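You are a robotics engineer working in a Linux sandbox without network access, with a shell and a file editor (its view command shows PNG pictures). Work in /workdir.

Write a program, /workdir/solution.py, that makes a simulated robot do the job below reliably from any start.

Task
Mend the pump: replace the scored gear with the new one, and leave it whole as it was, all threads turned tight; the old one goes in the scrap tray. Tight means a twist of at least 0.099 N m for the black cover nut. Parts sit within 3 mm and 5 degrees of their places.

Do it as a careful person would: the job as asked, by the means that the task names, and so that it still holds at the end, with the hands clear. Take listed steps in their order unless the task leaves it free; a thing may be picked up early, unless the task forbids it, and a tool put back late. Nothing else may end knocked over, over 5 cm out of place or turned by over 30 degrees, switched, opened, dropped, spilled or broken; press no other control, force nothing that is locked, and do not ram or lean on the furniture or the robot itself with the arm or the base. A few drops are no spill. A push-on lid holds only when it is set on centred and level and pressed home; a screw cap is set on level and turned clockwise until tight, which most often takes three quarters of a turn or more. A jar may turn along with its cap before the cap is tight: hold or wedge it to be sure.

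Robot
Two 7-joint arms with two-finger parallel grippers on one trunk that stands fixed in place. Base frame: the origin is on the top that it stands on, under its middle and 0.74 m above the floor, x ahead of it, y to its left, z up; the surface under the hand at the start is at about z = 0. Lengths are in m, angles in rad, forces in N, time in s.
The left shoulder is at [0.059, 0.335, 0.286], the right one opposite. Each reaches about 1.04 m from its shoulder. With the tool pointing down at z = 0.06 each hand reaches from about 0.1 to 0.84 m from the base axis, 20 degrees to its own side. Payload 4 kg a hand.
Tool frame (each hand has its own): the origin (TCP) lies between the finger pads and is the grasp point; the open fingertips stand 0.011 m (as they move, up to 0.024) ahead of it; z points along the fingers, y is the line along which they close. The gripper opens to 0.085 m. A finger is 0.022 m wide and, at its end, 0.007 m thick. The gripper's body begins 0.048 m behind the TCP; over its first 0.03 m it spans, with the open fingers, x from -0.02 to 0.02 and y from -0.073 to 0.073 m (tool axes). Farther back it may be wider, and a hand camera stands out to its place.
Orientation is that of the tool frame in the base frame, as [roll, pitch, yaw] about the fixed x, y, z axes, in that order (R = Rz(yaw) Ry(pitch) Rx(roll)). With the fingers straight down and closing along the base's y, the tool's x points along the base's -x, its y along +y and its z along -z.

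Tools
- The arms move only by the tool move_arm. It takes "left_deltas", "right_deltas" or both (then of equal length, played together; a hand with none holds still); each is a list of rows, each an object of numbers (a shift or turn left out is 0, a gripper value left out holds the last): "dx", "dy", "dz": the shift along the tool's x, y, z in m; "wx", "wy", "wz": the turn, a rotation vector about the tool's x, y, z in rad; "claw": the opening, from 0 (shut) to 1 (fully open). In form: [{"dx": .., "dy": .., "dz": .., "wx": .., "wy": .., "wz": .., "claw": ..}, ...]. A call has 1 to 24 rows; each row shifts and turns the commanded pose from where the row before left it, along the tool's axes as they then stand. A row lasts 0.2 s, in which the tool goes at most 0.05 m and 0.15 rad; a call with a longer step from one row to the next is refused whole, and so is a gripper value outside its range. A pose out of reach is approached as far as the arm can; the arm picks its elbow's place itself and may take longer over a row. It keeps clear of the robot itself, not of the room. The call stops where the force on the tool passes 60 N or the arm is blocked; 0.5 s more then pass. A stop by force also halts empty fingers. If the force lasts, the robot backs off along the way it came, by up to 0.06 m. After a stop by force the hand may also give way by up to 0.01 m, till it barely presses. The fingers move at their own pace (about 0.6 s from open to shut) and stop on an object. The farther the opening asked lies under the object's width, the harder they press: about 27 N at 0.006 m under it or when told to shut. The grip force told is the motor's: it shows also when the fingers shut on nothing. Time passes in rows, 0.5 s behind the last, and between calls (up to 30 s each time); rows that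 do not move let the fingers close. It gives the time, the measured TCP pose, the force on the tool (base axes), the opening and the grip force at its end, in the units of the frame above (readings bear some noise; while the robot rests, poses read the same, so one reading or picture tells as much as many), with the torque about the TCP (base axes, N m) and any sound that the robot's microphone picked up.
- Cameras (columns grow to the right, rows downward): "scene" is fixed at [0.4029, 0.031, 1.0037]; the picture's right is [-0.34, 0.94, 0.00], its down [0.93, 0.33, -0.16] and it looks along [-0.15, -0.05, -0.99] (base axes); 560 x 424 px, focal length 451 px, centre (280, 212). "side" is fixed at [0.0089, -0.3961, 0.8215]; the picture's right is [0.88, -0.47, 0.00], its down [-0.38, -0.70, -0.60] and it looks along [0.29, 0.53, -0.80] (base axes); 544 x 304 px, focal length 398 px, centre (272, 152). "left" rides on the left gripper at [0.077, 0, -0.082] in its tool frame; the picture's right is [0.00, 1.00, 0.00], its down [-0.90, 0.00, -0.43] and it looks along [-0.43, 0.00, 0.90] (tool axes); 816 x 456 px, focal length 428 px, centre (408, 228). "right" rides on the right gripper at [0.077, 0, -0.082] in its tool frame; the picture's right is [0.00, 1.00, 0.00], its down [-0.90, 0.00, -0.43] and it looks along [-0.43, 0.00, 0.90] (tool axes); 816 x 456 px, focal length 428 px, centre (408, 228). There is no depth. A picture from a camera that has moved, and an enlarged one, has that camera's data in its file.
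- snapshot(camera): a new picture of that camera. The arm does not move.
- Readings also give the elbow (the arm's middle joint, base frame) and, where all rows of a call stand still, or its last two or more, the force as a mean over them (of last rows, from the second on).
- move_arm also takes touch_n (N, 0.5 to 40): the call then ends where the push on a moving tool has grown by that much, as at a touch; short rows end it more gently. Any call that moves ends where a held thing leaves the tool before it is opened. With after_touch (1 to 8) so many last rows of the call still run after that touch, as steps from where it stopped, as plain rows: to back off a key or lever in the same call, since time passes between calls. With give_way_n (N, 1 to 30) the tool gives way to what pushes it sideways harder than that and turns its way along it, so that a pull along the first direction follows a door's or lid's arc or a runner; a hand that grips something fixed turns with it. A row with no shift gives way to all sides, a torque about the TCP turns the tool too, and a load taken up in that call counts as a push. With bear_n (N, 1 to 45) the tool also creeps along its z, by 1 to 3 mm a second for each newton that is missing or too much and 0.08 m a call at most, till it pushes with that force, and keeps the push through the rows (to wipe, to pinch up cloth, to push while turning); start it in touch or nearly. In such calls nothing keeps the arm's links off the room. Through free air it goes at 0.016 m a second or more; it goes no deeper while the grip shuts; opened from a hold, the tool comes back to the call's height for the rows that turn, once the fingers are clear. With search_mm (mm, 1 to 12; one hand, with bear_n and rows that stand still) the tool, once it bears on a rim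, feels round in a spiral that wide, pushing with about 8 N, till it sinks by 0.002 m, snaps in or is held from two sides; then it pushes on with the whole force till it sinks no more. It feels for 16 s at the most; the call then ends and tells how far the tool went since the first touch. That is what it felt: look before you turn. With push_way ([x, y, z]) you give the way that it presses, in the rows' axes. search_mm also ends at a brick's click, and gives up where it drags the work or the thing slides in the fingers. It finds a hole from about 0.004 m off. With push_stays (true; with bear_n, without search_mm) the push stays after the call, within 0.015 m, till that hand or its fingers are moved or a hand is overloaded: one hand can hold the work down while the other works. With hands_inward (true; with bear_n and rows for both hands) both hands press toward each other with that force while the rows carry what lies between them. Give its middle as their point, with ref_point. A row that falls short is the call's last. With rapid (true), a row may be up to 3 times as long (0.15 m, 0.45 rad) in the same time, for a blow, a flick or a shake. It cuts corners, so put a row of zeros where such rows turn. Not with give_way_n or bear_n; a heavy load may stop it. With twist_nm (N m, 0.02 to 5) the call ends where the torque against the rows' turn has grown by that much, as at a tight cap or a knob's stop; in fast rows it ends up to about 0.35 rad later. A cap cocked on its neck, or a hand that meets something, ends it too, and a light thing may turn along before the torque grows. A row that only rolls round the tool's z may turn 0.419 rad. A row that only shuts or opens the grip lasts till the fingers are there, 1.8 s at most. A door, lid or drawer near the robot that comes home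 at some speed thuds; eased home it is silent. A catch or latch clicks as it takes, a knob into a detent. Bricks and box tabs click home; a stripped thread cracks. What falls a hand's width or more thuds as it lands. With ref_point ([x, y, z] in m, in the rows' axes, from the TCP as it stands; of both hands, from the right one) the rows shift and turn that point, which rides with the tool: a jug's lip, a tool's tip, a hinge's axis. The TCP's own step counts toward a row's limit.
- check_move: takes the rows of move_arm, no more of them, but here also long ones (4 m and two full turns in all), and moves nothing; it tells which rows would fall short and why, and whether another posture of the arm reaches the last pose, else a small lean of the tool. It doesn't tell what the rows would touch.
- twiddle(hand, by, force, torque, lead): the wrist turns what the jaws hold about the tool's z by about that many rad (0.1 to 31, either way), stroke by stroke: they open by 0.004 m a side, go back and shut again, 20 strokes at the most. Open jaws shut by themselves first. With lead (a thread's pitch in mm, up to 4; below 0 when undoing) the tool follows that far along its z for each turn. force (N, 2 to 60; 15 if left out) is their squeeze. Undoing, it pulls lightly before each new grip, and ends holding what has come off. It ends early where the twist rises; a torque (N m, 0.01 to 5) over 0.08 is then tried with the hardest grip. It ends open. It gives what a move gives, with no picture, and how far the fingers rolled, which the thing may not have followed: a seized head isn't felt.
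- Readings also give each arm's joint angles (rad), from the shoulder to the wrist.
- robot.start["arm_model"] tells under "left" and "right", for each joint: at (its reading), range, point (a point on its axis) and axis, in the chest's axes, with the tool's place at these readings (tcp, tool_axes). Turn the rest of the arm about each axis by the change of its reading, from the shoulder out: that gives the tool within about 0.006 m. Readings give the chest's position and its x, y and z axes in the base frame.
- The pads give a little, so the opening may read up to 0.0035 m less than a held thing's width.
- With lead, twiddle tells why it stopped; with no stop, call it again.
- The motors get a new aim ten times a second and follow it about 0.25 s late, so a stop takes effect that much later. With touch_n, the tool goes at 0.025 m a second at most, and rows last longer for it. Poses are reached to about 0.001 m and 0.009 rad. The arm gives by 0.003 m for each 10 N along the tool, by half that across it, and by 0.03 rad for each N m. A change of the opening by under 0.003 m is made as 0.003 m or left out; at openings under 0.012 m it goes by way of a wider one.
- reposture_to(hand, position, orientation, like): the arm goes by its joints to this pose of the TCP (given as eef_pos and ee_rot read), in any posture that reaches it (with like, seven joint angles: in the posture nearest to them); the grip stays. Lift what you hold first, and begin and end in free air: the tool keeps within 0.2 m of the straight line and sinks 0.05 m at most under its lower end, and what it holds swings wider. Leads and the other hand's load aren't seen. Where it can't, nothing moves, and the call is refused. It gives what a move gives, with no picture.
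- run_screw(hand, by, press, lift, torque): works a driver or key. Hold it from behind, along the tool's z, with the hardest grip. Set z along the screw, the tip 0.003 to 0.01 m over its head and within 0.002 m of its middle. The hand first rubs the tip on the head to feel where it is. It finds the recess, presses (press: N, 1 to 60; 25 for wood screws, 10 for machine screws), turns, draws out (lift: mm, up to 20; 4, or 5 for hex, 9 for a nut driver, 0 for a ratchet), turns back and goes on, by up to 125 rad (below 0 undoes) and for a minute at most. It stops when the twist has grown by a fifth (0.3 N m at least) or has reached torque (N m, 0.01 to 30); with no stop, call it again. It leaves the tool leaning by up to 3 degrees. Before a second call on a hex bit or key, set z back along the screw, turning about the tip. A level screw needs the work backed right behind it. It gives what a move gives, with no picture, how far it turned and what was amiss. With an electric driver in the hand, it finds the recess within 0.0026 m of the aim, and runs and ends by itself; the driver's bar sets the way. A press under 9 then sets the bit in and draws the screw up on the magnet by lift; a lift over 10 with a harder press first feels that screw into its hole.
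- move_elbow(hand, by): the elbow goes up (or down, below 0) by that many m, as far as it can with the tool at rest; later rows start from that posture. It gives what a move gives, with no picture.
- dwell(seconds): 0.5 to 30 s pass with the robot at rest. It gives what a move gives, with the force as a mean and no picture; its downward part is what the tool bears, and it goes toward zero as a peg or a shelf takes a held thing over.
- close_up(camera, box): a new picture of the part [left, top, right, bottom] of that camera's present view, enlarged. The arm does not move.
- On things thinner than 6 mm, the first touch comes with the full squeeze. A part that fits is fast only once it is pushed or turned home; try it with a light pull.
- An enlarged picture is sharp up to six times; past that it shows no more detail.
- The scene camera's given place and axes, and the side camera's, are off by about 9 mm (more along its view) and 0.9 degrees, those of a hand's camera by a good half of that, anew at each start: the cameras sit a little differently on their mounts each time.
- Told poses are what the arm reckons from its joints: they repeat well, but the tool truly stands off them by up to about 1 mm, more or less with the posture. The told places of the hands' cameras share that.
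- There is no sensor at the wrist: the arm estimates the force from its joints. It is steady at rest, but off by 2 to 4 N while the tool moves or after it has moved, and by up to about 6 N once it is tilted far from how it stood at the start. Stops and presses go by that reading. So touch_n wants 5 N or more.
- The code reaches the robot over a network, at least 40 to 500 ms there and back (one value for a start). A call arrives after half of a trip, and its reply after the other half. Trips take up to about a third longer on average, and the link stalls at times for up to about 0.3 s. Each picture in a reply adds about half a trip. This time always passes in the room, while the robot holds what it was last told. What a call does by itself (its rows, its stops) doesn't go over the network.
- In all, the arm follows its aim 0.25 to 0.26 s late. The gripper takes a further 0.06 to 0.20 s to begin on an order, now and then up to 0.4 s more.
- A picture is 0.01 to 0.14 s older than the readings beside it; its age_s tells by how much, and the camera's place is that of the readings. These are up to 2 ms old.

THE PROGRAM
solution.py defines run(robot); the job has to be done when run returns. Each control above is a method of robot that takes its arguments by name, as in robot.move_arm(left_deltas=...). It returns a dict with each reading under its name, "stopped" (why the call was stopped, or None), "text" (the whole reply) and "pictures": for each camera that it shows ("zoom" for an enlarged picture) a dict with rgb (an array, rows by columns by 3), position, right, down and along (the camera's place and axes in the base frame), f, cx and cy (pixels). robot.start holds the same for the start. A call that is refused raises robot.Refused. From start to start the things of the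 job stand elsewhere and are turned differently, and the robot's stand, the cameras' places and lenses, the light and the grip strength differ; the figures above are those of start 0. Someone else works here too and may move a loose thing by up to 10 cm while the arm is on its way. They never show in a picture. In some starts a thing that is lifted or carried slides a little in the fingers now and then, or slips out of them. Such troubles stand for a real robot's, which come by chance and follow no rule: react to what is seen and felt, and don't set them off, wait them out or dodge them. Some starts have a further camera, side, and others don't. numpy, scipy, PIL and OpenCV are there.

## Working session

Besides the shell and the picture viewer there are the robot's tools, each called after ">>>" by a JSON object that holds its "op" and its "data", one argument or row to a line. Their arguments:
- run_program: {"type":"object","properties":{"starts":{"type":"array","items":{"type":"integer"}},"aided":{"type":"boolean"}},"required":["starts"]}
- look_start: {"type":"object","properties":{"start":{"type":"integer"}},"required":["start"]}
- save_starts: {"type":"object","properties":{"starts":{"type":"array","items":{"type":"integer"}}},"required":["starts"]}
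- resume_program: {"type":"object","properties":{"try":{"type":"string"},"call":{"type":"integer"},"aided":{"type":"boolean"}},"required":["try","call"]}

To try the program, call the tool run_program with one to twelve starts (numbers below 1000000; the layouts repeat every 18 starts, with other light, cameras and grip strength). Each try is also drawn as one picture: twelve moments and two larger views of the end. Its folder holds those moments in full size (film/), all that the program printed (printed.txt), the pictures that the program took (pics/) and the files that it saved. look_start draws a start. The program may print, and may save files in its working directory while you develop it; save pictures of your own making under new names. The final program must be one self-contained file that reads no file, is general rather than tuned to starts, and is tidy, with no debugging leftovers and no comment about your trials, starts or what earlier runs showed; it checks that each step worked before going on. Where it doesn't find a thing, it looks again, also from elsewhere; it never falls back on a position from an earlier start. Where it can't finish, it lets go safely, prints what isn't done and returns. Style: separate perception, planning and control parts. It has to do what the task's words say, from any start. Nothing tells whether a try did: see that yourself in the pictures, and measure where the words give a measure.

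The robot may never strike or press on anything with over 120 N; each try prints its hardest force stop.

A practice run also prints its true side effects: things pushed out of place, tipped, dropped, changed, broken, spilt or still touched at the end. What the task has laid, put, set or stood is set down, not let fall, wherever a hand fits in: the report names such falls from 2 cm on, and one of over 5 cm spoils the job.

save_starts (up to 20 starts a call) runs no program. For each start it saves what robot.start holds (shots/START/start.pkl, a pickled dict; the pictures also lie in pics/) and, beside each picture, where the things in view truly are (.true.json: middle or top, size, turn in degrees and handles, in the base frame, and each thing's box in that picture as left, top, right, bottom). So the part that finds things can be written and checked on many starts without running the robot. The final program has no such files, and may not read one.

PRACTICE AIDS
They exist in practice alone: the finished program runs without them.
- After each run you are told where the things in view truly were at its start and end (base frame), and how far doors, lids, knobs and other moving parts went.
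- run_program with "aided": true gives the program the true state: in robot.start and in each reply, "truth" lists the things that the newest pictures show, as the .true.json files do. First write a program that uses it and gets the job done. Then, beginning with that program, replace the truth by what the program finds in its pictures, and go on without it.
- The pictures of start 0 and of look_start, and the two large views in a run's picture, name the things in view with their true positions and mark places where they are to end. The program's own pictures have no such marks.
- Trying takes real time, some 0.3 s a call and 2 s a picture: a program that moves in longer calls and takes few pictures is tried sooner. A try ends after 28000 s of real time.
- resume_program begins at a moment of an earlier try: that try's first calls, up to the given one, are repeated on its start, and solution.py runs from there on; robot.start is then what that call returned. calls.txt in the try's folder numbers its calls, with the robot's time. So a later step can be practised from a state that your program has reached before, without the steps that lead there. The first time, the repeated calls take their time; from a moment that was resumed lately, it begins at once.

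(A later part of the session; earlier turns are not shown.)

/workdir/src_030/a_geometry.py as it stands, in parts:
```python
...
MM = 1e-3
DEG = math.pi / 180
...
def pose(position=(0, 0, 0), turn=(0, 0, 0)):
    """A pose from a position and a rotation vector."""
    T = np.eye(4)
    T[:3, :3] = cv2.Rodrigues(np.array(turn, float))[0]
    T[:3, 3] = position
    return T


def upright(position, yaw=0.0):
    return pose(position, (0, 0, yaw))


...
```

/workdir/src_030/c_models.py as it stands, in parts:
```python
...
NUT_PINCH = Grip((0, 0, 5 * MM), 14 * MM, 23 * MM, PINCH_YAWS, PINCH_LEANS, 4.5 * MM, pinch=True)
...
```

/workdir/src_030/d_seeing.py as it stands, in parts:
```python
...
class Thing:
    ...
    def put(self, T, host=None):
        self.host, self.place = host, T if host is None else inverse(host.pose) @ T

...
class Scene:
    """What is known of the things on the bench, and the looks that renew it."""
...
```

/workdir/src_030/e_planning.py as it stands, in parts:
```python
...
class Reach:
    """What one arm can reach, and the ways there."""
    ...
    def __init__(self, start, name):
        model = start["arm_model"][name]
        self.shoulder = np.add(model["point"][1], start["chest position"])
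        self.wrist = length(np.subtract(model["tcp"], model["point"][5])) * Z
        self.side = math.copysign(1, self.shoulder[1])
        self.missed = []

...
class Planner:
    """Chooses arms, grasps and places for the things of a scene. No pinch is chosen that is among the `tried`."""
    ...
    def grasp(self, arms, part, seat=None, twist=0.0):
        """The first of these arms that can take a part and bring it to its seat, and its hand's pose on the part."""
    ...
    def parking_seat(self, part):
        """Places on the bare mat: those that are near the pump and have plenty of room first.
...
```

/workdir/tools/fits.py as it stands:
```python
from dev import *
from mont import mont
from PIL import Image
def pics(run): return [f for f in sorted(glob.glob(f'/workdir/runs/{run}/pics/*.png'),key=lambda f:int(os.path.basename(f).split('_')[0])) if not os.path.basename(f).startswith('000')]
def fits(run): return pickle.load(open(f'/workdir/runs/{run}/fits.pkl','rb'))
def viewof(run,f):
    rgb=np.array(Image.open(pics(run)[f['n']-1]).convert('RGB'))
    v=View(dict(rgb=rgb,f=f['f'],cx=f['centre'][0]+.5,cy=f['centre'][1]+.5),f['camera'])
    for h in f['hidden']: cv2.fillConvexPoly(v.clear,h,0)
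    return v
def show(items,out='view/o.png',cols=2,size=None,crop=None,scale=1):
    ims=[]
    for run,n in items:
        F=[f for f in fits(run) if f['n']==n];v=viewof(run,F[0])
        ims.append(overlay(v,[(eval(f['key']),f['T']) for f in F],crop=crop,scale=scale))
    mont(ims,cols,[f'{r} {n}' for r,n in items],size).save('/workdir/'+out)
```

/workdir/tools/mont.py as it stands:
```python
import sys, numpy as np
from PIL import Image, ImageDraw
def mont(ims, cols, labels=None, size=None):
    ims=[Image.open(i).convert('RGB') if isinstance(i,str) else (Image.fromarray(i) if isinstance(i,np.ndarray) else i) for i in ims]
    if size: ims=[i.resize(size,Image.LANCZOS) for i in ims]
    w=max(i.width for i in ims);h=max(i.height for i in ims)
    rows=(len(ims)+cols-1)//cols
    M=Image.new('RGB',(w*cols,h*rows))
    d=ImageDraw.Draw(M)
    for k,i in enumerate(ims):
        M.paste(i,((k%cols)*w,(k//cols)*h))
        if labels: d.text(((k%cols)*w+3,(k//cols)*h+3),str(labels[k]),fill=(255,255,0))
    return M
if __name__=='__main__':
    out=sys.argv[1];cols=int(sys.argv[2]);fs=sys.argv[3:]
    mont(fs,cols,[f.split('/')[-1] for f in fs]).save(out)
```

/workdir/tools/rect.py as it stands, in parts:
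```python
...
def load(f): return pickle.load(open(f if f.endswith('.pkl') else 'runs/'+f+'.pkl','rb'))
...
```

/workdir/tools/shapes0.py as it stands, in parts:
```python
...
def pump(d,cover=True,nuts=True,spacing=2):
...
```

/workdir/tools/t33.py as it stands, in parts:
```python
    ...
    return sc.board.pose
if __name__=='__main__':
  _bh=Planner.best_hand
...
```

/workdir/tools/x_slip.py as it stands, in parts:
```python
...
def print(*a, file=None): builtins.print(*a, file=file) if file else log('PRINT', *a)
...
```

View /workdir/view/o.png

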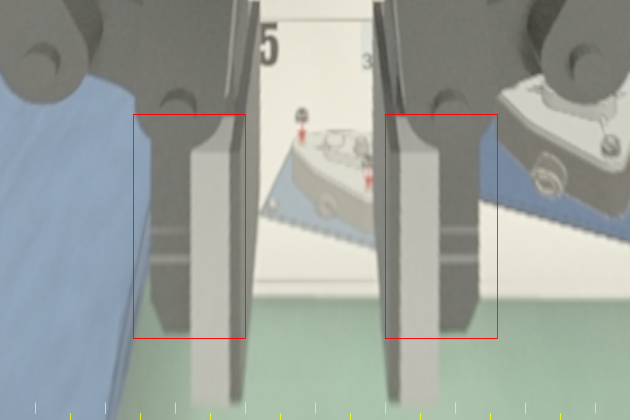

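```bash
cd /workdir/tools && cat > t38.py <<'E'
from fits import *
from multiprocessing import Pool
import dataclasses
def scene(run,k=8):
    st=pickle.load(open(f'/workdir/runs/{run}/state{k}.pkl','rb'));sc=Scene();names={t.name:t for t in [*sc.things,sc.board]}
    for n,(h,p,key,fa) in st['things'].items(): names[n].host=names.get(h);names[n].place=p;names[n].shape=eval(key)
    b=sc.bench;b.bare,b.foreign=(np.unpackbits(st['bench'][k])[:b.bare.size].reshape(b.bare.shape)>0 for k in (0,2))
    b.heights=4*b.CELL*cv2.distanceTransform(b.foreign.astype(np.uint8),cv2.DIST_L2,5)
    class A:
        def __init__(s,n): s.name=n;s.reach=Reach({'arm_model':st['arm_model'],'chest position':st['chest']},n)
    return sc,[A('left'),A('right')]
def work(a):
    run,leans,shares=a;sc,arms=scene(run);P=Planner(sc);nut=sc.nuts[0];out=''
    nut.grips=(*nut.grips[:2],dataclasses.replace(NUT_PINCH,leans=tuple(np.array(leans)*DEG)))
    for lying in (0,1):
      for x in (-60,-20,20,60):
        for y in (103,107):
            T=sc.pump.pose@pose((x*MM,y*MM,0));T=upright((*T[:2,3],0),.3)
            if lying: T=T@pose(7.8*MM*Z,90*DEG*Y)@pose(-5*MM*Z)
            nut.put(T);nut.fallen=bool(lying);nut.cramped=True
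            try: arm,h=P.grasp(arms,nut,P.parking_seat(nut));out+=arm.name[0]
            except OutOfReach: out+='.'
      out+=' '
    return out
if __name__=='__main__':
  runs=['030_start70','030_start71','030_start75','026_start103']
  runs=runs[:3]
  with Pool(9) as p:
    L=[(0,-20,20,-38,38),(0,-20,20,-30,30,-38,38)]
    R=p.map(work,[(r,l,None) for l in L for r in runs])
    for k,l in enumerate(L): print(l,R[3*k:3*k+3])
E
python t38.py
```

```text
(0, -20, 20, -38, 38) ['...r.rlr rrrrrrrr ', '.....l.l lll.llll ', '........ rrlrrlll ']
(0, -20, 20, -30, 30, -38, 38) ['.r.r.rll rrrrrrrr ', '.....l.l lllrllll ', '........ rrlrrlll ']
```

```bash
cd /workdir && c(){ awk -v a=$2 -v b=$3 '$1+0>=a && $1+0<=b' runs/030_start$1/log.txt | grep -vE 'PRINT|loose' | sed -E 's/ err \[[^]]*\] \[[^]]*\]//; s/ n [0-9]+ mv/ mv/; s/  +/ /g; s/ board .*//' | cut -c1-${4:-140}; }; c 76 520 790 | grep -E 'fit#[0-9]+ nut|SETB|GRASP|tou|t25\.[0-9] w 8' | head -60
```

```text
520 1099s SETBACK the second nut has left the fingers
522 1104s r move 15 (330.7 0.3 359.6) y179.8 t25.5 w 85.3 ff 0 F [ 1 0 -2] q [-0.6 2.2] 
552 1159s r move 5 (400.1 -129.6 360.1) y179.7 t25.5 w 85.3 ff 0 F [-2 1 -1] q [-0.5 2.5] 
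554 1159s fit#222 nut() (329.9 -11.4 85.5) y20.0 t86.1 sup 0.13 mv [ 1.6 1.9 -9.4] 0.2 TRUE [293. 32. 82.] -84.0 0
581 1228s r move 7 (269.5 70.5 359.9) y-179.6 t25.6 w 85.3 ff 0 F [ 0 1 -2] q [-0.6 2. ] 
583 1228s fit#250 nut() (340.9 -85.3 26.8) y102.5 t179.8 sup 0.90 mv [-1.1 -2.4 4. ] 39.1 TRUE [342. -83. 29.] 50.0 0
585 1230s SETBACK the second nut can't be got at
585 1230s GRASP second nut (341.5 -84.1 28.6) y102.5 t179.8 None 0.0s
585 1230s GRASP second nut (341.5 -84.1 28.6) y102.5 t179.8 cramped ('right', '(341.5 -84.1 48.9) y-60.0 t0.0') 0.4s
589 1242s fit#252 nut() (342.1 -82.9 28.6) y102.6 t179.8 sup 0.31 mv [ 0.6 1.2 -0. ] 0.1 TRUE [342. -83. 29.] 50.0 0
589 1242s SETBACK the second nut is not where it was
592 1252s r move 11 (329.7 -0.3 360.7) y179.9 t25.4 w 85.3 ff 0 F [-1 0 -2] q [-0.5 2.2] 
623 1324s r move 5 (399.7 -130.5 360.1) y179.7 t25.4 w 85.3 ff 0 F [-1 2 -1] q [-0.5 2.5] 
625 1324s fit#284 nut() (330.0 -13.1 92.9) y73.2 t86.0 sup 0.11 mv [ 2.4 0.1 -3.3] -0.9 TRUE [293. 32. 82.] -84.0 0
659 1409s r move 7 (269.5 70.5 360.0) y-180.0 t25.4 w 85.3 ff 0 F [ 1 -1 0] q [-0.5 2. ] 
661 1409s fit#319 nut() (341.5 -83.3 21.7) y20.5 t0.0 sup 0.27 mv [-0.2 -0.2 0.4] -0.3 TRUE [342. -83. 29.] 50.0 0
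693 1483s r move 5 (385.7 69.9 358.6) y179.9 t25.6 w 85.3 ff 0 F [-2 -1 -1] q [-0.5 2.2] 
693 1483s SETBACK the right hand did not get where it was sent
695 1483s fit#352 nut() (244.3 -8.4 55.4) y48.6 t89.0 sup 0.19 mv [ 2.9 -2.2 -21.9] -1.5 TRUE [293. 32. 82.] -84.0 0
726 1563s r move 4 (406.4 -109.7 361.2) y-179.7 t25.4 w 85.3 ff 0 F [-1 -1 -2] q [-0.5 2.5] 
728 1563s fit#381 nut() (344.2 -14.7 62.5) y-165.2 t88.4 sup 0.21 mv [ -0. -6.2 -23.3] 1.0 TRUE [342. -83. 29.] 50.0 0
750 1619s r move 5 (246.2 -109.8 360.0) y-179.8 t25.3 w 85.3 ff 0 F [-1 0 0] q [-0.6 2.4] 
752 1619s fit#404 nut() (342.0 -84.3 23.6) y18.7 t0.0 sup 0.81 mv [ 0.6 -1.1 5.4] -0.4 TRUE [342. -83. 29.] 50.0 0
754 1621s SETBACK the second nut can't be got at
754 1621s GRASP second nut (341.8 -84.0 24.0) y18.7 t0.0 None 0.0s
754 1621s GRASP second nut (341.8 -84.0 24.0) y18.7 t0.0 cramped ('right', '(341.8 -84.0 50.7) y-60.0 t0.0') 0.1s
758 1632s fit#406 nut() (342.0 -84.0 24.0) y19.7 t0.0 sup 0.56 mv [ 0.2 -0. 0. ] 1.1 TRUE [342. -83. 29.] 50.0 0
758 1632s GRASP second nut (342.0 -84.0 24.0) y19.7 t0.0 cramped ('right', '(342.0 -84.0 50.7) y-60.0 t0.0') 0.1s
760 1633s fit#407 nut() (342.1 -84.1 24.0) y19.8 t0.0 sup 0.57 mv [ 0.2 -0.1 0. ] 0.1 TRUE [342. -83. 29.] 50.0 0
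761 1638s r move 18 tou 8 (342.4 -84.3 50.8) y-59.7 t0.0 w 23.2 ff 0 F [0 1 0] q [-0.2 -1.9] 
767 1650s r move 12 tou 7 (357.7 -159.1 26.9) y20.1 t0.1 w 14.8 ff 34 F [0 2 1] q [-0.3 -0.7] STOP stopped in row 12 (right hand): the force
771 1660s r move 24 (330.0 -0.5 360.1) y180.0 t25.8 w 85.3 ff 0 F [-1 -1 -3] q [-1.3 1.8] 
772 1661s r move 1 (329.9 -0.5 360.0) y179.9 t25.8 w 85.3 ff 0 F [-1 -1 -3] q [-1.3 1.8] 
778 1676s r move 5 (400.6 -129.8 359.6) y-179.7 t25.6 w 85.3 ff 0 F [-1 2 -1] q [-1.4 2.1] 
780 1676s fit#415 nut() (357.3 -159.4 -4.1) y39.2 t0.2 sup 0.84 mv [-0.1 -0.4 -4.8] -0.5 TRUE [ 357. -159. 6.] 129.0 0
785 1685s fit#417 nut() (357.8 -159.0 0.0) y39.2 t0.0 sup 0.64 mv [0.4 0.1 0. ] -0.0 TRUE [ 357. -159. 6.] 129.0 0
787 1687s fit#418 nut() (357.5 -159.3 0.0) y38.6 t0.0 sup 0.58 mv [-0.4 -0.3 0. ] -0.6 TRUE [ 357. -159. 6.] 129.0 0
788 1689s r move 3 tou 8 (358.1 -159.4 27.3) y38.3 t0.3 w 20.0 ff 0 F [-1 0 0] q [-0.4 -0.4] 
```

```bash
cd /workdir && ls && wc -l src/*.py && diff -rq src src_030
```

```text
pics
runs
shots
solution.py
src
src_019
src_022
src_025
src_026
src_027
src_029
src_030
start0
tools
view
  136 src/a_geometry.py
  385 src/b_edges.py
  204 src/c_models.py
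  467 src/d_seeing.py
  270 src/e_planning.py
  354 src/f_control.py
  185 src/g_job.py
 2001 total
```

```bash
cd /workdir && cat src/e_planning.py
```

```text
# ======================================================================================
# Planning
# ======================================================================================
# A hand's frame lies at the grasp point, with z up its wrist and x toward its camera.

CARRY_HEIGHT = (PUMP_TOP + 15) * MM
STROKE = 240 * DEG


@dataclass(frozen=True)
class Seat:
    """Where a part is to go: at any of `places` on a host, or on the bare mat if there is none.

    The part slides the last `depth` (m) into a close fit. The wrist should end up twisted by `twist`.
    """
    host: Thing
    places: tuple
    depth: float = 0.0
    twist: float = 0.0


def turns_of(T, period):
    """A pose, turned about its own z by every multiple of an angle."""
    return [T @ pose(turn=yaw * Z) for yaw in np.arange(0, 2 * math.pi - 1e-6, period)]


def along_thread(angle):
    """How a nut moves when it is turned by this angle; anticlockwise undoes it."""
    return upright(angle / (2 * math.pi) * PITCH * MM * Z, angle)


def at_height(T, height):
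    return shifted(T, (height - T[2, 3]) * Z)


def approach(hand, height):
    """Where a hand sets out at this height so as to come down with its pads on either side of what it grasps."""
    way = Z - hand[2, 1] * hand[:3, 1]
    return shifted(hand, way * (height - hand[2, 3]) / way[2])


def hands_on(part, lean=0.0):
    """The poses in which a hand with this lean can shut on a part."""
    grip = part.grip
    if not part.fallen:
        return [part.pose @ upright(grip.tips, yaw) @ grip.leaning(lean) for yaw in grip.yaws]
    if tilt_of(part.pose) < 160 * DEG:
        ways = [side * part.pose[:3, 2] for side in (1, -1) if side * lean >= 0]
    else:
        ways = [T[:3, 0] for T in turns_of(part.pose, FLAT)]
    tips = (*carry(part.pose, grip.tips)[:2], part.shape.lowest(part.pose) + 0.14 * grip.width)
    return [upright(tips, math.atan2(y, x)) @ grip.leaning(lean) for x, y, _ in ways]


def pinches(part):
    """The poses in which a hand can pinch a part however it lies, in groups: the best group first.

    The pads may stand to one side of the part and above its foot, so long as they still cover its upper half.
    """
    grip, points, frames = part.grip, carry(part.pose, part.outline(0)), []
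    for yaw in grip.yaws:
        frame = upright((*carry(part.pose, grip.tips)[:2], points[:, 2].min()), yaw)
        across = carry(inverse(frame), points)[:, 1]
        frames.append(frame @ pose((across.min() + across.max()) / 2 * Y))
    height = np.ptp(points[:, 2])
    for share, lean, offset in itertools.product((0.2, 0.45, 0.62), grip.leans, (0, 4, -4, 8, -8)):
        hand = pose((offset * MM, 0, share * height)) @ grip.leaning(lean)
        x, _, z = carry(inverse(hand), 0.76 * height * Z)
        if abs(x) < 8.5 * MM and z > 1 * MM - fingertip(grip.width):
            yield [frame @ hand for frame in frames]


def hand_on_nut(reach, nut, twist):
    """The pose of the hand on a nut's flats that is nearest to this twist of the wrist."""
    return min(hands_on(nut), key=lambda hand: abs(reach.twist(hand) - twist))


def rolled(part, grasp):
    """The pose of a fallen part on the floor once the hand that holds it has rolled it toward upright."""
    lean = min(ROLL_LEANS) if inverse(grasp)[0, 2] > 0 else max(ROLL_LEANS)
    T = part.grip.leaning(lean) @ inverse(grasp)
    return shifted(T, max(-part.shape.lowest(T), 1 * MM) * Z)


def viewpoint(point, yaw, height):
    """A pose of the hand at this height from which its camera sees a point past whatever the hand holds."""
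    ahead = 0.077 - (height + 0.082 - point[2]) * math.tan(11 * DEG)
    return upright((*point[:2], height), yaw) @ pose(-ahead * X)


class Reach:
    """What one arm can reach, and the ways there."""

    NEAREST, FARTHEST, CLEAR_OF_OTHER, MOST_TWIST = 0.255, 0.715, 0.165, 150 * DEG

    def __init__(self, start, name):
        model = start["arm_model"][name]
        self.shoulder = np.add(model["point"][1], start["chest position"])
        self.wrist = length(np.subtract(model["tcp"], model["point"][5])) * Z
        self.side = math.copysign(1, self.shoulder[1])
        self.missed = []

    def bearing(self, hand):
        x, y, _ = carry(hand, self.wrist) - self.shoulder
        return math.atan2(y, x)

    def twist(self, hand):
        """How far the last joint is from the middle of its range when the elbow is up."""
        return wrap(yaw_of(hand) - self.bearing(hand))

    def allows(self, hand):
        """Whether the hand can take a pose, and come down to it from above."""
        wrists = [carry(T, self.wrist) for T in (hand, at_height(hand, CARRY_HEIGHT + 0.055))]
        return (tilt_of(hand) < MOST_LEAN and abs(self.twist(hand)) < self.MOST_TWIST
                and all(self.NEAREST < length(wrist - self.shoulder) < self.FARTHEST for wrist in wrists)
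                and length(wrists[0][:2] - self.shoulder[:2] * (1, -1)) > self.CLEAR_OF_OTHER
                and sum(length((wrists[0] - wrist)[:2]) < 0.03 for wrist in self.missed) < 2)

    def note_miss(self, hand):
        """Notes a pose in free air that the arm did not reach. After a second miss it counts as out of reach."""
        self.missed.append(carry(hand, self.wrist))

    def untwisted(self, position):
        return upright(position, self.bearing(pose(position)))

    def lookouts(self, pump):
        """Poses from which the camera looks straight down: on the whole bench, then on each side of the pump."""
        x, y = np.clip(pump[:2, 3] * (1, self.side), (0.22, -0.1), (0.32, 0.07)) + (0.034, 0)
        round_pump = [(x + 0.08 * a, y + 0.09 * b) for a, b in ((1, -1), (1, 1), (-1, 1), (-1, -1), (1, -1))]
        return [pose((x, self.side * min(y, 0.14), 0.36), 0.445 * Y) @ pose(turn=math.pi * Z)
                for x, y in ((0.33, 0.0), (0.4, 0.13), (0.27, -0.07), *round_pump, (0.3, 0.12))]

    def elbow_up(self, hand):
        """Joint angles near those with which the arm holds an untwisted hand with its elbow up."""
        return [-self.side * self.bearing(hand), 0.3, 0.0, 1.3, 0.0, 1.5, 0.0]

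    def swing(self, hand, elbow):
        """How far the elbow has swung out of the upright plane through shoulder and wrist."""
        return abs(carry(upright((0, 0, 0), -self.bearing(hand)), elbow - self.shoulder)[1])

    def path(self, start, end, pace):
        """Poses along a straight line, at most `pace` apart; the wrist turns the way that its range allows."""
        first, last = (upright(T[:3, 3], yaw_of(T)) for T in (start, end))
        leans = inverse(first) @ start, inverse(last) @ end
        turn = self.twist(end) - self.twist(start) + wrap(self.bearing(end) - self.bearing(start))
        shift = end[:3, 3] - start[:3, 3]
        count = max(1, math.ceil(length(shift) / pace), math.ceil((abs(turn) + apart(*leans)[1]) / 0.14))
        return [upright(start[:3, 3] + share * shift, yaw_of(start) + share * turn) @ blend(*leans, share)
                for share in np.arange(1, count + 1) / count]


class Planner:
    """Chooses arms, grasps and places for the things of a scene. No pinch is chosen that is among the `tried`."""

    def __init__(self, scene):
        self.scene, self.tried = scene, []

    def is_clear(self, hand, part, host):
        """Whether a hand with open jaws, round a part that sits on this host, touches nothing else."""
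        scene = self.scene
        if host is scene.pump:
            x, y, _ = (inverse(upright(hand[:3, 3], yaw_of(hand))) @ host.pose @ in_pump(DRIVE, PUMP_TOP))[:3, 3]
            return part.grip is not GEAR_GRIP or abs(x) > 27 * MM or abs(y) > 50 * MM
        for points in (carry(hand, points) for points in hand_points(part.grip.opening)):
            if np.any(scene.bench.heights[scene.bench.cells(points)] > np.maximum(points[:, 2], 35 * MM)):
                return False
            if any(other.shape.contains(carry(inverse(other.pose), points) / MM).any()
                   for other in (scene.board, *scene.things) if other is not part):
                return False
        return True

    def best_hand(self, arm, part, host, hands, twist, play=0.0):
        """Of these poses of the hand, the one nearest to this twist that is clear and within reach; or None.

        It has to be so even when it is shifted sideways by `play`.
        """
        for hand in sorted(hands, key=lambda hand: abs(arm.reach.twist(hand) - twist)):
            nearby = (shifted(hand, shift) for shift in grid((play, play, 0), 1))
            if all(arm.reach.allows(T) and self.is_clear(T, part, host) for T in nearby):
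                return hand
        return None

    def goals(self, arm, part, grasp, seat):
        """The poses that would do for a part, in groups: the best group first."""
        places = [seat.host.pose @ place if seat.host else place for place in seat.places]
        if part.grip.pinch:
            lying = shifted(part.pose, -np.append(part.pose[:2, 3], part.shape.lowest(part.pose)))
            yield from ([T @ lying for T in turns_of(place, 20 * DEG)] for place in places)
        elif part.fallen:
            for choosy, place in itertools.product((True, False), places):
                yield [T @ rolled(part, grasp) for T in turns_of(place, 20 * DEG)
                       if not choosy or self.can_roll(arm, part, T)]
        else:
            yield from (turns_of(place, part.shape.period) for place in places)

    def can_roll(self, arm, part, place):
        """Whether the hand can lean fully both ways at a place."""
        hands = (place @ part.grip.leaning(lean) for lean in (min(ROLL_LEANS), max(ROLL_LEANS)))
        return all(arm.reach.allows(hand) and self.is_clear(hand, part, None) for hand in hands)

    def goal(self, arm, part, grasp, seat):
        """The pose that an arm best takes a part to when it holds it in this way, or None.

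        A place on the mat leaves the hand some play, so that it can fetch the part again.
        """
        play = 0.0 if seat.host else 4 * MM
        for group in self.goals(arm, part, grasp, seat):
            hand = self.best_hand(arm, part, seat.host, [goal @ grasp for goal in group], seat.twist, play)
            if hand is not None:
                return hand @ inverse(grasp)
        return None

    def is_tried(self, hand):
        return any(distance < 3 * MM and angle < 18 * DEG for distance, angle in (apart(hand, T) for T in self.tried))

    def grasp(self, arms, part, seat=None, twist=0.0):
        """The first of these arms that can take a part and bring it to its seat, and its hand's pose on the part."""
        if part.grip.pinch:
            groups = [[hand for hand in group if not self.is_tried(hand)] for group in pinches(part)]
        else:
            groups = [hands_on(part, lean) for lean in part.grip.leans]
        plays = (0,) if part.host is self.scene.pump else (4, 2, 0.5) if part.cramped else (2,)
        for play, hands, arm in itertools.product(plays, groups, arms):
            hand = self.best_hand(arm, part, part.host, hands, twist, play * MM)
            if hand is not None and (not seat or self.goal(arm, part, inverse(part.pose) @ hand, seat) is not None):
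                return arm, hand
        raise OutOfReach(part)

    def spare_room(self, part, reserved=()):
        """For every cell of the bench: how much more bare mat there is than a part and the fingers need."""
        scene = self.scene
        obstacles = [other.corners(0) for other in scene.parts if other is not part and other.host is None]
        outline = carry(upright((0, 0, 0), yaw_of(scene.pump.pose)), part.outline(0))
        return scene.bench.room(outline, [*obstacles, *reserved]) - (6 * MM if part is scene.cover else 20 * MM)

    def still_free(self, part, seat):
        """A seat on the mat without those places that have turned out to be taken."""
        room = self.spare_room(part)
        return Seat(None, tuple(place for place in seat.places if room[self.scene.bench.cells(place[:3, 3])] > 0))

    def parking_seat(self, part):
        """Places on the bare mat: those that are near the pump and have plenty of room first.

        The best place for the cover is kept free while that is still on the pump.
        """
        cover, reserved = self.scene.cover, []
        if part is not cover and cover.host is self.scene.pump:
            reserved = [carry(T, cover.outline(0)) for T in self.parking_seat(cover).places[:1]]
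        pump, places, room = self.scene.pump.pose, self.scene.bench.places, self.spare_room(part, reserved)
        plenty = 9 * MM if part is cover else 30 * MM if part.fallen else 16 * MM
        distance = np.linalg.norm(places[..., :2] - pump[:2, 3], axis=2)
        score = np.where((room > 3 * MM) & (places[..., 0] > 0.2), 1 + 6 * np.minimum(room, plenty) - distance, 0)
        return Seat(None, tuple(upright(places[cell], yaw_of(pump)) for cell in peaks(score, places, 0.03, 40)))

    def tray_seat(self):
        places = sorted(grid((0.025, 0.04), 0.025), key=length)
        return Seat(self.scene.tray, tuple(pose((*place, TRAY_FLOOR * MM)) for place in places))

    def gear_seat(self):
        """The idler's pocket, with the teeth turned so as to fit between those of the drive gear."""
        place = in_pump(IDLER, POCKET_FLOOR) @ pose(turn=(TOOTH / 2 - yaw_of(self.scene.drive.place)) * Z)
        return Seat(self.scene.pump, (place,), (BODY_TOP - POCKET_FLOOR) * MM)

    def cover_seat(self):
        return Seat(self.scene.pump, (in_pump((0, 0), BODY_TOP),), (PUMP_TOP - BODY_TOP) * MM)

    def nut_seat(self, stud):
        return Seat(self.scene.pump, (in_pump(stud, THREAD_TOP),), (STUD_TOP - THREAD_TOP) * MM, STROKE / 2)
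```

```bash
cd /workdir && cat src/f_control.py src/g_job.py | cut -c1-200 | head -360
```

```text
# ======================================================================================
# Control
# ======================================================================================

WIDEST = 0.085
ROLL_STEP = 0.24
FLIP = pose(turn=math.pi * X)


class Arm:
    """One arm with its hand and camera.

    The robot takes steps from the pose that it was last told, so that pose is tracked as `aim`.
    """

    def __init__(self, robot, name):
        self.robot, self.name = robot, name
        self.reach = Reach(robot.start, name)
        self.load, self.strength, self.tangled = None, 0.0, False
        self.read(robot.start)
        self.aim = self.pose
        self.camera = Camera(self, robot.start["pictures"][name])
        self.rest = self.reach.untwisted((0.42, self.reach.side * max(0.4, abs(self.pose[1, 3])), 0.44))

    def read(self, reply):
        keys = ("eef_pos", "ee_rot", "width", "finger_force", "elbow", "joint angles")
        position, angles, self.opening, self.squeeze, elbow, joints = (reply[f"{self.name}_{key}"] for key in keys)
        self.pose = pose(position, Rotation.from_euler("xyz", angles).as_rotvec()) @ FLIP
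        self.elbow = np.array(elbow)
        self.tangled = self.tangled or joints[5] < 0 or abs(joints[2]) > 1.6

    def call(self, control, **arguments):
        try:
            reply = getattr(self.robot, control)(**arguments)
        except self.robot.Refused as why:
            self.aim = self.pose
            raise Setback(f"the robot refused {control}: {why}") from why
        self.read(reply)
        return reply

    def play(self, steps, **options):
        """Runs through steps, each a pose of the hand or an opening of the jaws; tells why it stopped early."""
        stopped = None
        while steps and not stopped:
            rows = []
            for step in steps[:24]:
                if np.ndim(step):
                    move = FLIP @ inverse(self.aim) @ step @ FLIP
                    values = map(float, (*move[:3, 3], *turn_of(move)))
                    rows.append(dict(zip(("dx", "dy", "dz", "wx", "wy", "wz"), values)))
                    self.aim = step
                else:
                    rows.append({"claw": float(step / WIDEST)})
            stopped = self.call("move_arm", **{f"{self.name}_deltas": rows}, **options)["stopped"]
            steps = steps[24:]
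        if stopped:
            self.aim = self.pose
        grip = self.load and self.load.grip
        if grip and (self.opening < grip.width - grip.slack - 1.5 * MM or "left the tool" in (stopped or "")):
            part, self.load = self.load, None
            raise Slip(part)
        return stopped

    def run(self, steps, **options):
        """Runs through steps that nothing should stop."""
        stopped = self.play(steps, **options)
        if stopped:
            raise Setback(f"the {self.name} arm {stopped}")

    def way_to(self, target, pace=0.04):
        """Steps to a pose, which make up for most of what the hand is now off its aim."""
        self.aim = blend(self.aim, self.pose, 0.6)
        return self.reach.path(self.aim, target, pace)

    def go(self, target, pace=0.04):
        self.run(self.way_to(target, pace) + [target])
        distance, angle = apart(self.pose, target)
        if distance > 6 * MM or angle > 0.06:
            self.aim, self.tangled = self.pose, True
            if target[2, 3] > CARRY_HEIGHT + self.lowest() - 1 * MM:
                self.reach.note_miss(target)
            raise Astray(f"the {self.name} hand did not get where it was sent")

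    def feel(self, target, force, pace=5 * MM):
        """Goes toward a pose until it meets this force; tells whether it did."""
        return bool(self.play(self.way_to(target, pace), touch_n=force))

    def slide(self, rise, force, pace=5 * MM):
        """Goes straight up or down until it meets this force; tells whether it did."""
        return bool(self.play(self.reach.path(self.aim, shifted(self.aim, rise * Z), pace), touch_n=force))

    def set_jaws(self, opening):
        self.run([opening])

    def lowest(self):
        """How far the fingertips or the load reach below the grasp point."""
        hanging = -carry(self.load.place, self.load.outline(0))[:, 2].min() if self.load else 0
        return max(hanging, 0.025)

    def rise(self):
        """Goes straight up to where it clears everything on the bench."""
        height = CARRY_HEIGHT + self.lowest()
        if self.pose[2, 3] < height - 5 * MM:
            self.run(self.reach.path(self.aim, at_height(self.aim, height), 0.025))

    def travel(self, target):
        """Goes over everything on the bench to a pose, or to above it if it is low."""
        self.rise()
        if self.tangled:
            self.unwind()
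        self.go(at_height(target, max(target[2, 3], CARRY_HEIGHT + self.lowest())))
        self.lift_elbow()

    def lift_elbow(self):
        if self.reach.swing(self.pose, self.elbow) > 0.1 and abs(self.reach.twist(self.pose)) < 2.2:
            with contextlib.suppress(Setback):
                self.call("move_elbow", hand=self.name, by=0.3)

    def unwind(self):
        """Goes to the rest pose and takes the posture that all later moves assume."""
        raised = upright((0.4, self.reach.side * max(self.reach.side * self.pose[1, 3], 0), 0.42), yaw_of(self.pose))
        self.run([blend(self.aim, raised, share) for share in np.linspace(0, 1, 13)[1:]])
        angles = Rotation.from_matrix((self.rest @ FLIP)[:3, :3]).as_euler("xyz")
        self.call("reposture_to", hand=self.name, position=self.rest[:3, 3].tolist(), orientation=angles.tolist(),
                  like=self.reach.elbow_up(self.rest))
        self.aim, self.tangled = self.pose, False
        self.lift_elbow()

    def shut(self, part, opening=0.0, first=()):
        """Shuts the jaws on a part that they stand round, after some last steps."""
        self.run([*first, opening])
        if abs(self.opening - part.grip.width) > part.grip.slack:
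            raise Setback(f"the jaws did not close on the {part.name}")
        if opening == 0:
            self.strength = self.squeeze

    def screw(self, nut, angle):
        """Steps that turn the hand about a nut, following its thread."""
        count = math.ceil(abs(angle) / ROLL_STEP)
        axis = inverse(self.pose) @ nut.pose
        return [self.aim @ axis @ along_thread(angle * k / count) @ inverse(axis) for k in range(1, count + 1)]

    def wind_to(self, hand, opening):
        """Opens the jaws and rolls the wrist round what they stand over, to this pose."""
        self.aim = blend(self.aim, self.pose, 0.6)
        turn = self.reach.twist(hand) - self.reach.twist(self.aim)
        count = max(1, math.ceil(abs(turn) / ROLL_STEP))
        unturned = hand @ pose(turn=-turn * Z)
        steps = [blend(self.aim, unturned, k / count) @ pose(turn=turn * k / count * Z) for k in range(1, count + 1)]
        self.run([opening, *steps, hand], rapid=True)

    def twiddle(self, angle, torque):
        """Turns a nut clockwise by about this angle; tells whether it met this torque. It ends open."""
        stopped = self.call("twiddle", hand=self.name, by=angle, lead=PITCH, torque=torque)["stopped"]
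        self.aim = self.pose
        return "torque asked for" in (stopped or "")


class Hands:
    """Picks parts up and puts them in place with either arm, looking before and after each move that matters."""

    def __init__(self, robot, scene, planner):
        self.scene, self.planner = scene, planner
        self.arms = [Arm(robot, "left"), Arm(robot, "right")]

    def use(self, arm):
        """Makes this the arm at work; the other one rests."""
        if arm is not self.arm:
            self.arm.travel(self.arm.rest)
            self.arm = arm

    def get_ready(self):
        for self.arm in self.arms:
            self.arm.unwind()
        for arm in reversed(self.arms):
            self.use(arm)
            self.calibrate(arm)

    def calibrate(self, arm):
        for x, y in ((0.34, 0.08), (0.3, 0.0), (0.38, 0.14)):
            arm.travel(arm.reach.untwisted((x, arm.reach.side * y, 0.3)))
            arm.set_jaws(WIDEST)
            view = arm.camera.view()
            arm.camera.balance(view)
            arm.camera.find_pads(view)
            pictures = [arm.camera.view_pads((side,)) for side in (0, 1)]
            arm.set_jaws(NUT_GRIP.opening)
            if arm.camera.fit_mount(pictures + [arm.camera.view_pads((0, 1))]):
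                return
        raise Trouble(f"the {arm.name} camera does not show the finger pads")

    def search(self, *things):
        """Looks for things from high above, from one place after another, and maps the bench."""
        arm, scene = self.arm, self.scene
        searches, views = [Search(scene, thing) for thing in things], []
        arm.rise()
        arm.set_jaws(WIDEST)
        for lookout in arm.reach.lookouts(scene.pump.pose):
            with contextlib.suppress(Astray):
                arm.travel(lookout)
            views.append(arm.camera.view())
            scene.survey(views[-1])
            searches = [search for search in searches if not search.finds(arm.camera, views[-1])]
            if not searches:
                arm.set_jaws(NUT_GRIP.opening)
                for view in (*views, arm.camera.view()):
                    scene.survey(view)
                return
        raise Trouble(f"the {searches[0].thing.name} is nowhere to be seen")

    def reach_for(self, part, seat=None, twist=0.0):
        """Brings open jaws round a part; gives the pose for the hand to shut in."""
        arm, hand = self.planner.grasp(sorted(self.arms, key=lambda arm: arm is not self.arm), part, seat, twist)
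        self.use(arm)
        arm.rise()
        arm.set_jaws(part.grip.opening)
        arm.travel(hand)
        self.scene.confirm(arm.camera, part.host, part)
        _, hand = self.planner.grasp([arm], part, seat, twist)
        if apart(arm.pose, hand)[1] > 20 * DEG:
            arm.travel(hand)
        grasp = inverse(part.pose) @ hand
        top = PUMP_TOP if self.scene.under(part.pose[:3, 3]) is self.scene.pump else TRAY_RIM if part.cramped else 0
        if part.cramped:
            self.planner.tried.append(hand)
        arm.go(approach(hand, max(top * MM, part.corners(0)[:, 2].max()) + 0.031), pace=0.02)
        self.scene.confirm(arm.camera, part)
        if arm.feel(part.pose @ grasp, 8):
            part.cramped = part.host is not self.scene.pump
            raise Setback(f"the fingers met something on their way to the {part.name}")
        return part.pose @ grasp

    def pick_up(self, part, seat):
        """Takes a part, unless it is held already, and draws it clear of the pump if it is in or on it."""
        if self.arm.load is not part:
            hand = self.reach_for(part, seat)
            self.arm.shut(part, first=self.arm.way_to(hand))
            self.take_hold(part)
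            if part.pose[2, 3] > TRAY_RIM * MM and self.arm.slide((PUMP_TOP + 3) * MM - part.pose[2, 3], 25):
                self.let_go(*part.likely)
                raise Setback(f"the {part.name} does not come out")

    def take(self, part, seat):
        """Picks a part up. First it is laid on open ground if it is cramped, and rolled upright if it has fallen."""
        for _ in range(ATTEMPTS):
            try:
                if not (part.fallen or part.cramped):
                    return self.pick_up(part, seat)
                self.pick_up(part, self.planner.parking_seat(part))
            except OutOfReach:
                if part.cramped or part.host is self.scene.pump:
                    raise
                part.cramped = True
            else:
                self.lay_down()
                self.search(part)
        raise Trouble(f"the {part.name} can't be stood up")

    def take_hold(self, part):
        part.likely = part.pose, part.host
        self.scene.move(part, part.pose, self.arm)
        self.arm.load = part

    def goal(self, seat):
        """The pose that the held part is to take on its seat."""
        part = self.arm.load
        goal = self.planner.goal(self.arm, part, inverse(part.place), seat)
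        if goal is None:
            raise Setback(f"there is no place within reach for the {part.name}")
        return goal

    def hover(self, seat):
        """Carries the held part to above its seat and sees that this is there and free; gives the part's goal."""
        arm, part, scene = self.arm, self.arm.load, self.scene
        goal = self.goal(seat)
        for _ in range(ATTEMPTS):
            arm.travel(goal @ inverse(part.place))
            if seat.host:
                scene.look_at_load(arm)
                scene.confirm(arm.camera, seat.host)
            else:
                scene.bench.update(arm.camera.view(), goal[:3, 3], (part.shape.radius + 25) * MM)
                seat = self.planner.still_free(part, seat)
            last, goal = goal, self.goal(seat)
            if apart(last, goal)[0] < 8 * MM and apart(last, goal)[1] < 45 * DEG:
                return goal
        raise Setback(f"no place stays free for the {part.name}")

    def set_down(self, seat):
        """Lowers the held part until it rests on its seat; gives its pose there."""
        arm, part = self.arm, self.arm.load
        goal = self.hover(seat)
        part.likely = goal, seat.host
        mouth = shifted(goal, seat.depth * Z)
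        arm.go(shifted(mouth, (16 if seat.host else 22) * MM * Z) @ inverse(part.place), pace=0.015)
        self.scene.look_at_load(arm)
        met = False
        if seat.depth:
            self.line_up(mouth)
        else:
            met = arm.feel(shifted(goal, 4 * MM * Z) @ inverse(part.place), 8)
        for height, pace in ((4 * MM, 3 * MM), (-2.5 * MM, 1.5 * MM)):
            drop = part.pose[2, 3] - goal[2, 3] - height
            met = met or (drop > 1 * MM and arm.slide(-drop, 7, pace))
        if part.pose[2, 3] - goal[2, 3] > (2 if seat.depth else 5) * MM:
            raise Setback(f"the {part.name} stopped short of its place")
        return goal

    def line_up(self, mouth):
        """Brings the held part down to just above a pose, in short steps that each put its miss right."""
        arm, part = self.arm, self.arm.load
        for gap in (10, 7, 5, 4, 3, 2.5, 2):
            arm.go(shifted(mouth, gap * MM * Z) @ inverse(part.place))
            miss = inverse(mouth) @ part.pose
            if gap <= 5 and length(miss[:2, 3]) < 0.35 * MM and length(turn_of(miss)) < 0.012:
                return

    def let_go(self, resting, host):
        part, self.arm.load = self.arm.load, None
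        self.scene.move(part, resting, host)
        self.arm.set_jaws(part.grip.opening)
        self.arm.rise()

    def lay_down(self):
        """Lays the held part on the mat by touch, however it sits in the fingers."""
        arm, part = self.arm, self.arm.load
        goal = self.hover(self.planner.parking_seat(part))
        arm.go(shifted(goal, 22 * MM * Z) @ inverse(part.place), pace=0.015)
        arm.slide(-24 * MM, 7, 2 * MM)
        self.let_go(goal, None)

    def deliver(self, part, seat):
        """Takes a part to its seat, lets go of it and sees that it is there."""
        self.take(part, seat)
        self.let_go(self.set_down(seat), seat.host)
        self.scene.confirm(self.arm.camera, part.host, part)

    def recover(self, setback, afresh):
        """Gets the hand clear after a setback and finds what is missing. To begin afresh, it lays its load down."""
        arm, scene = self.arm, self.scene
        if isinstance(setback, Slip):
            scene.move(setback.thing, *setback.thing.likely)
        if not arm.load and arm.squeeze > 5:
            arm.set_jaws(np.clip(arm.opening + 8 * MM, NUT_GRIP.opening, WIDEST))
        arm.rise()
        lost = [setback.thing] if isinstance(setback, Missing) else [scene.pump, scene.tray] if afresh else []
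        if lost and arm.load:
            lost.append(arm.load)
            self.lay_down()
        if lost:
            self.search(*lost)


# ======================================================================================
# The job
# ======================================================================================
```

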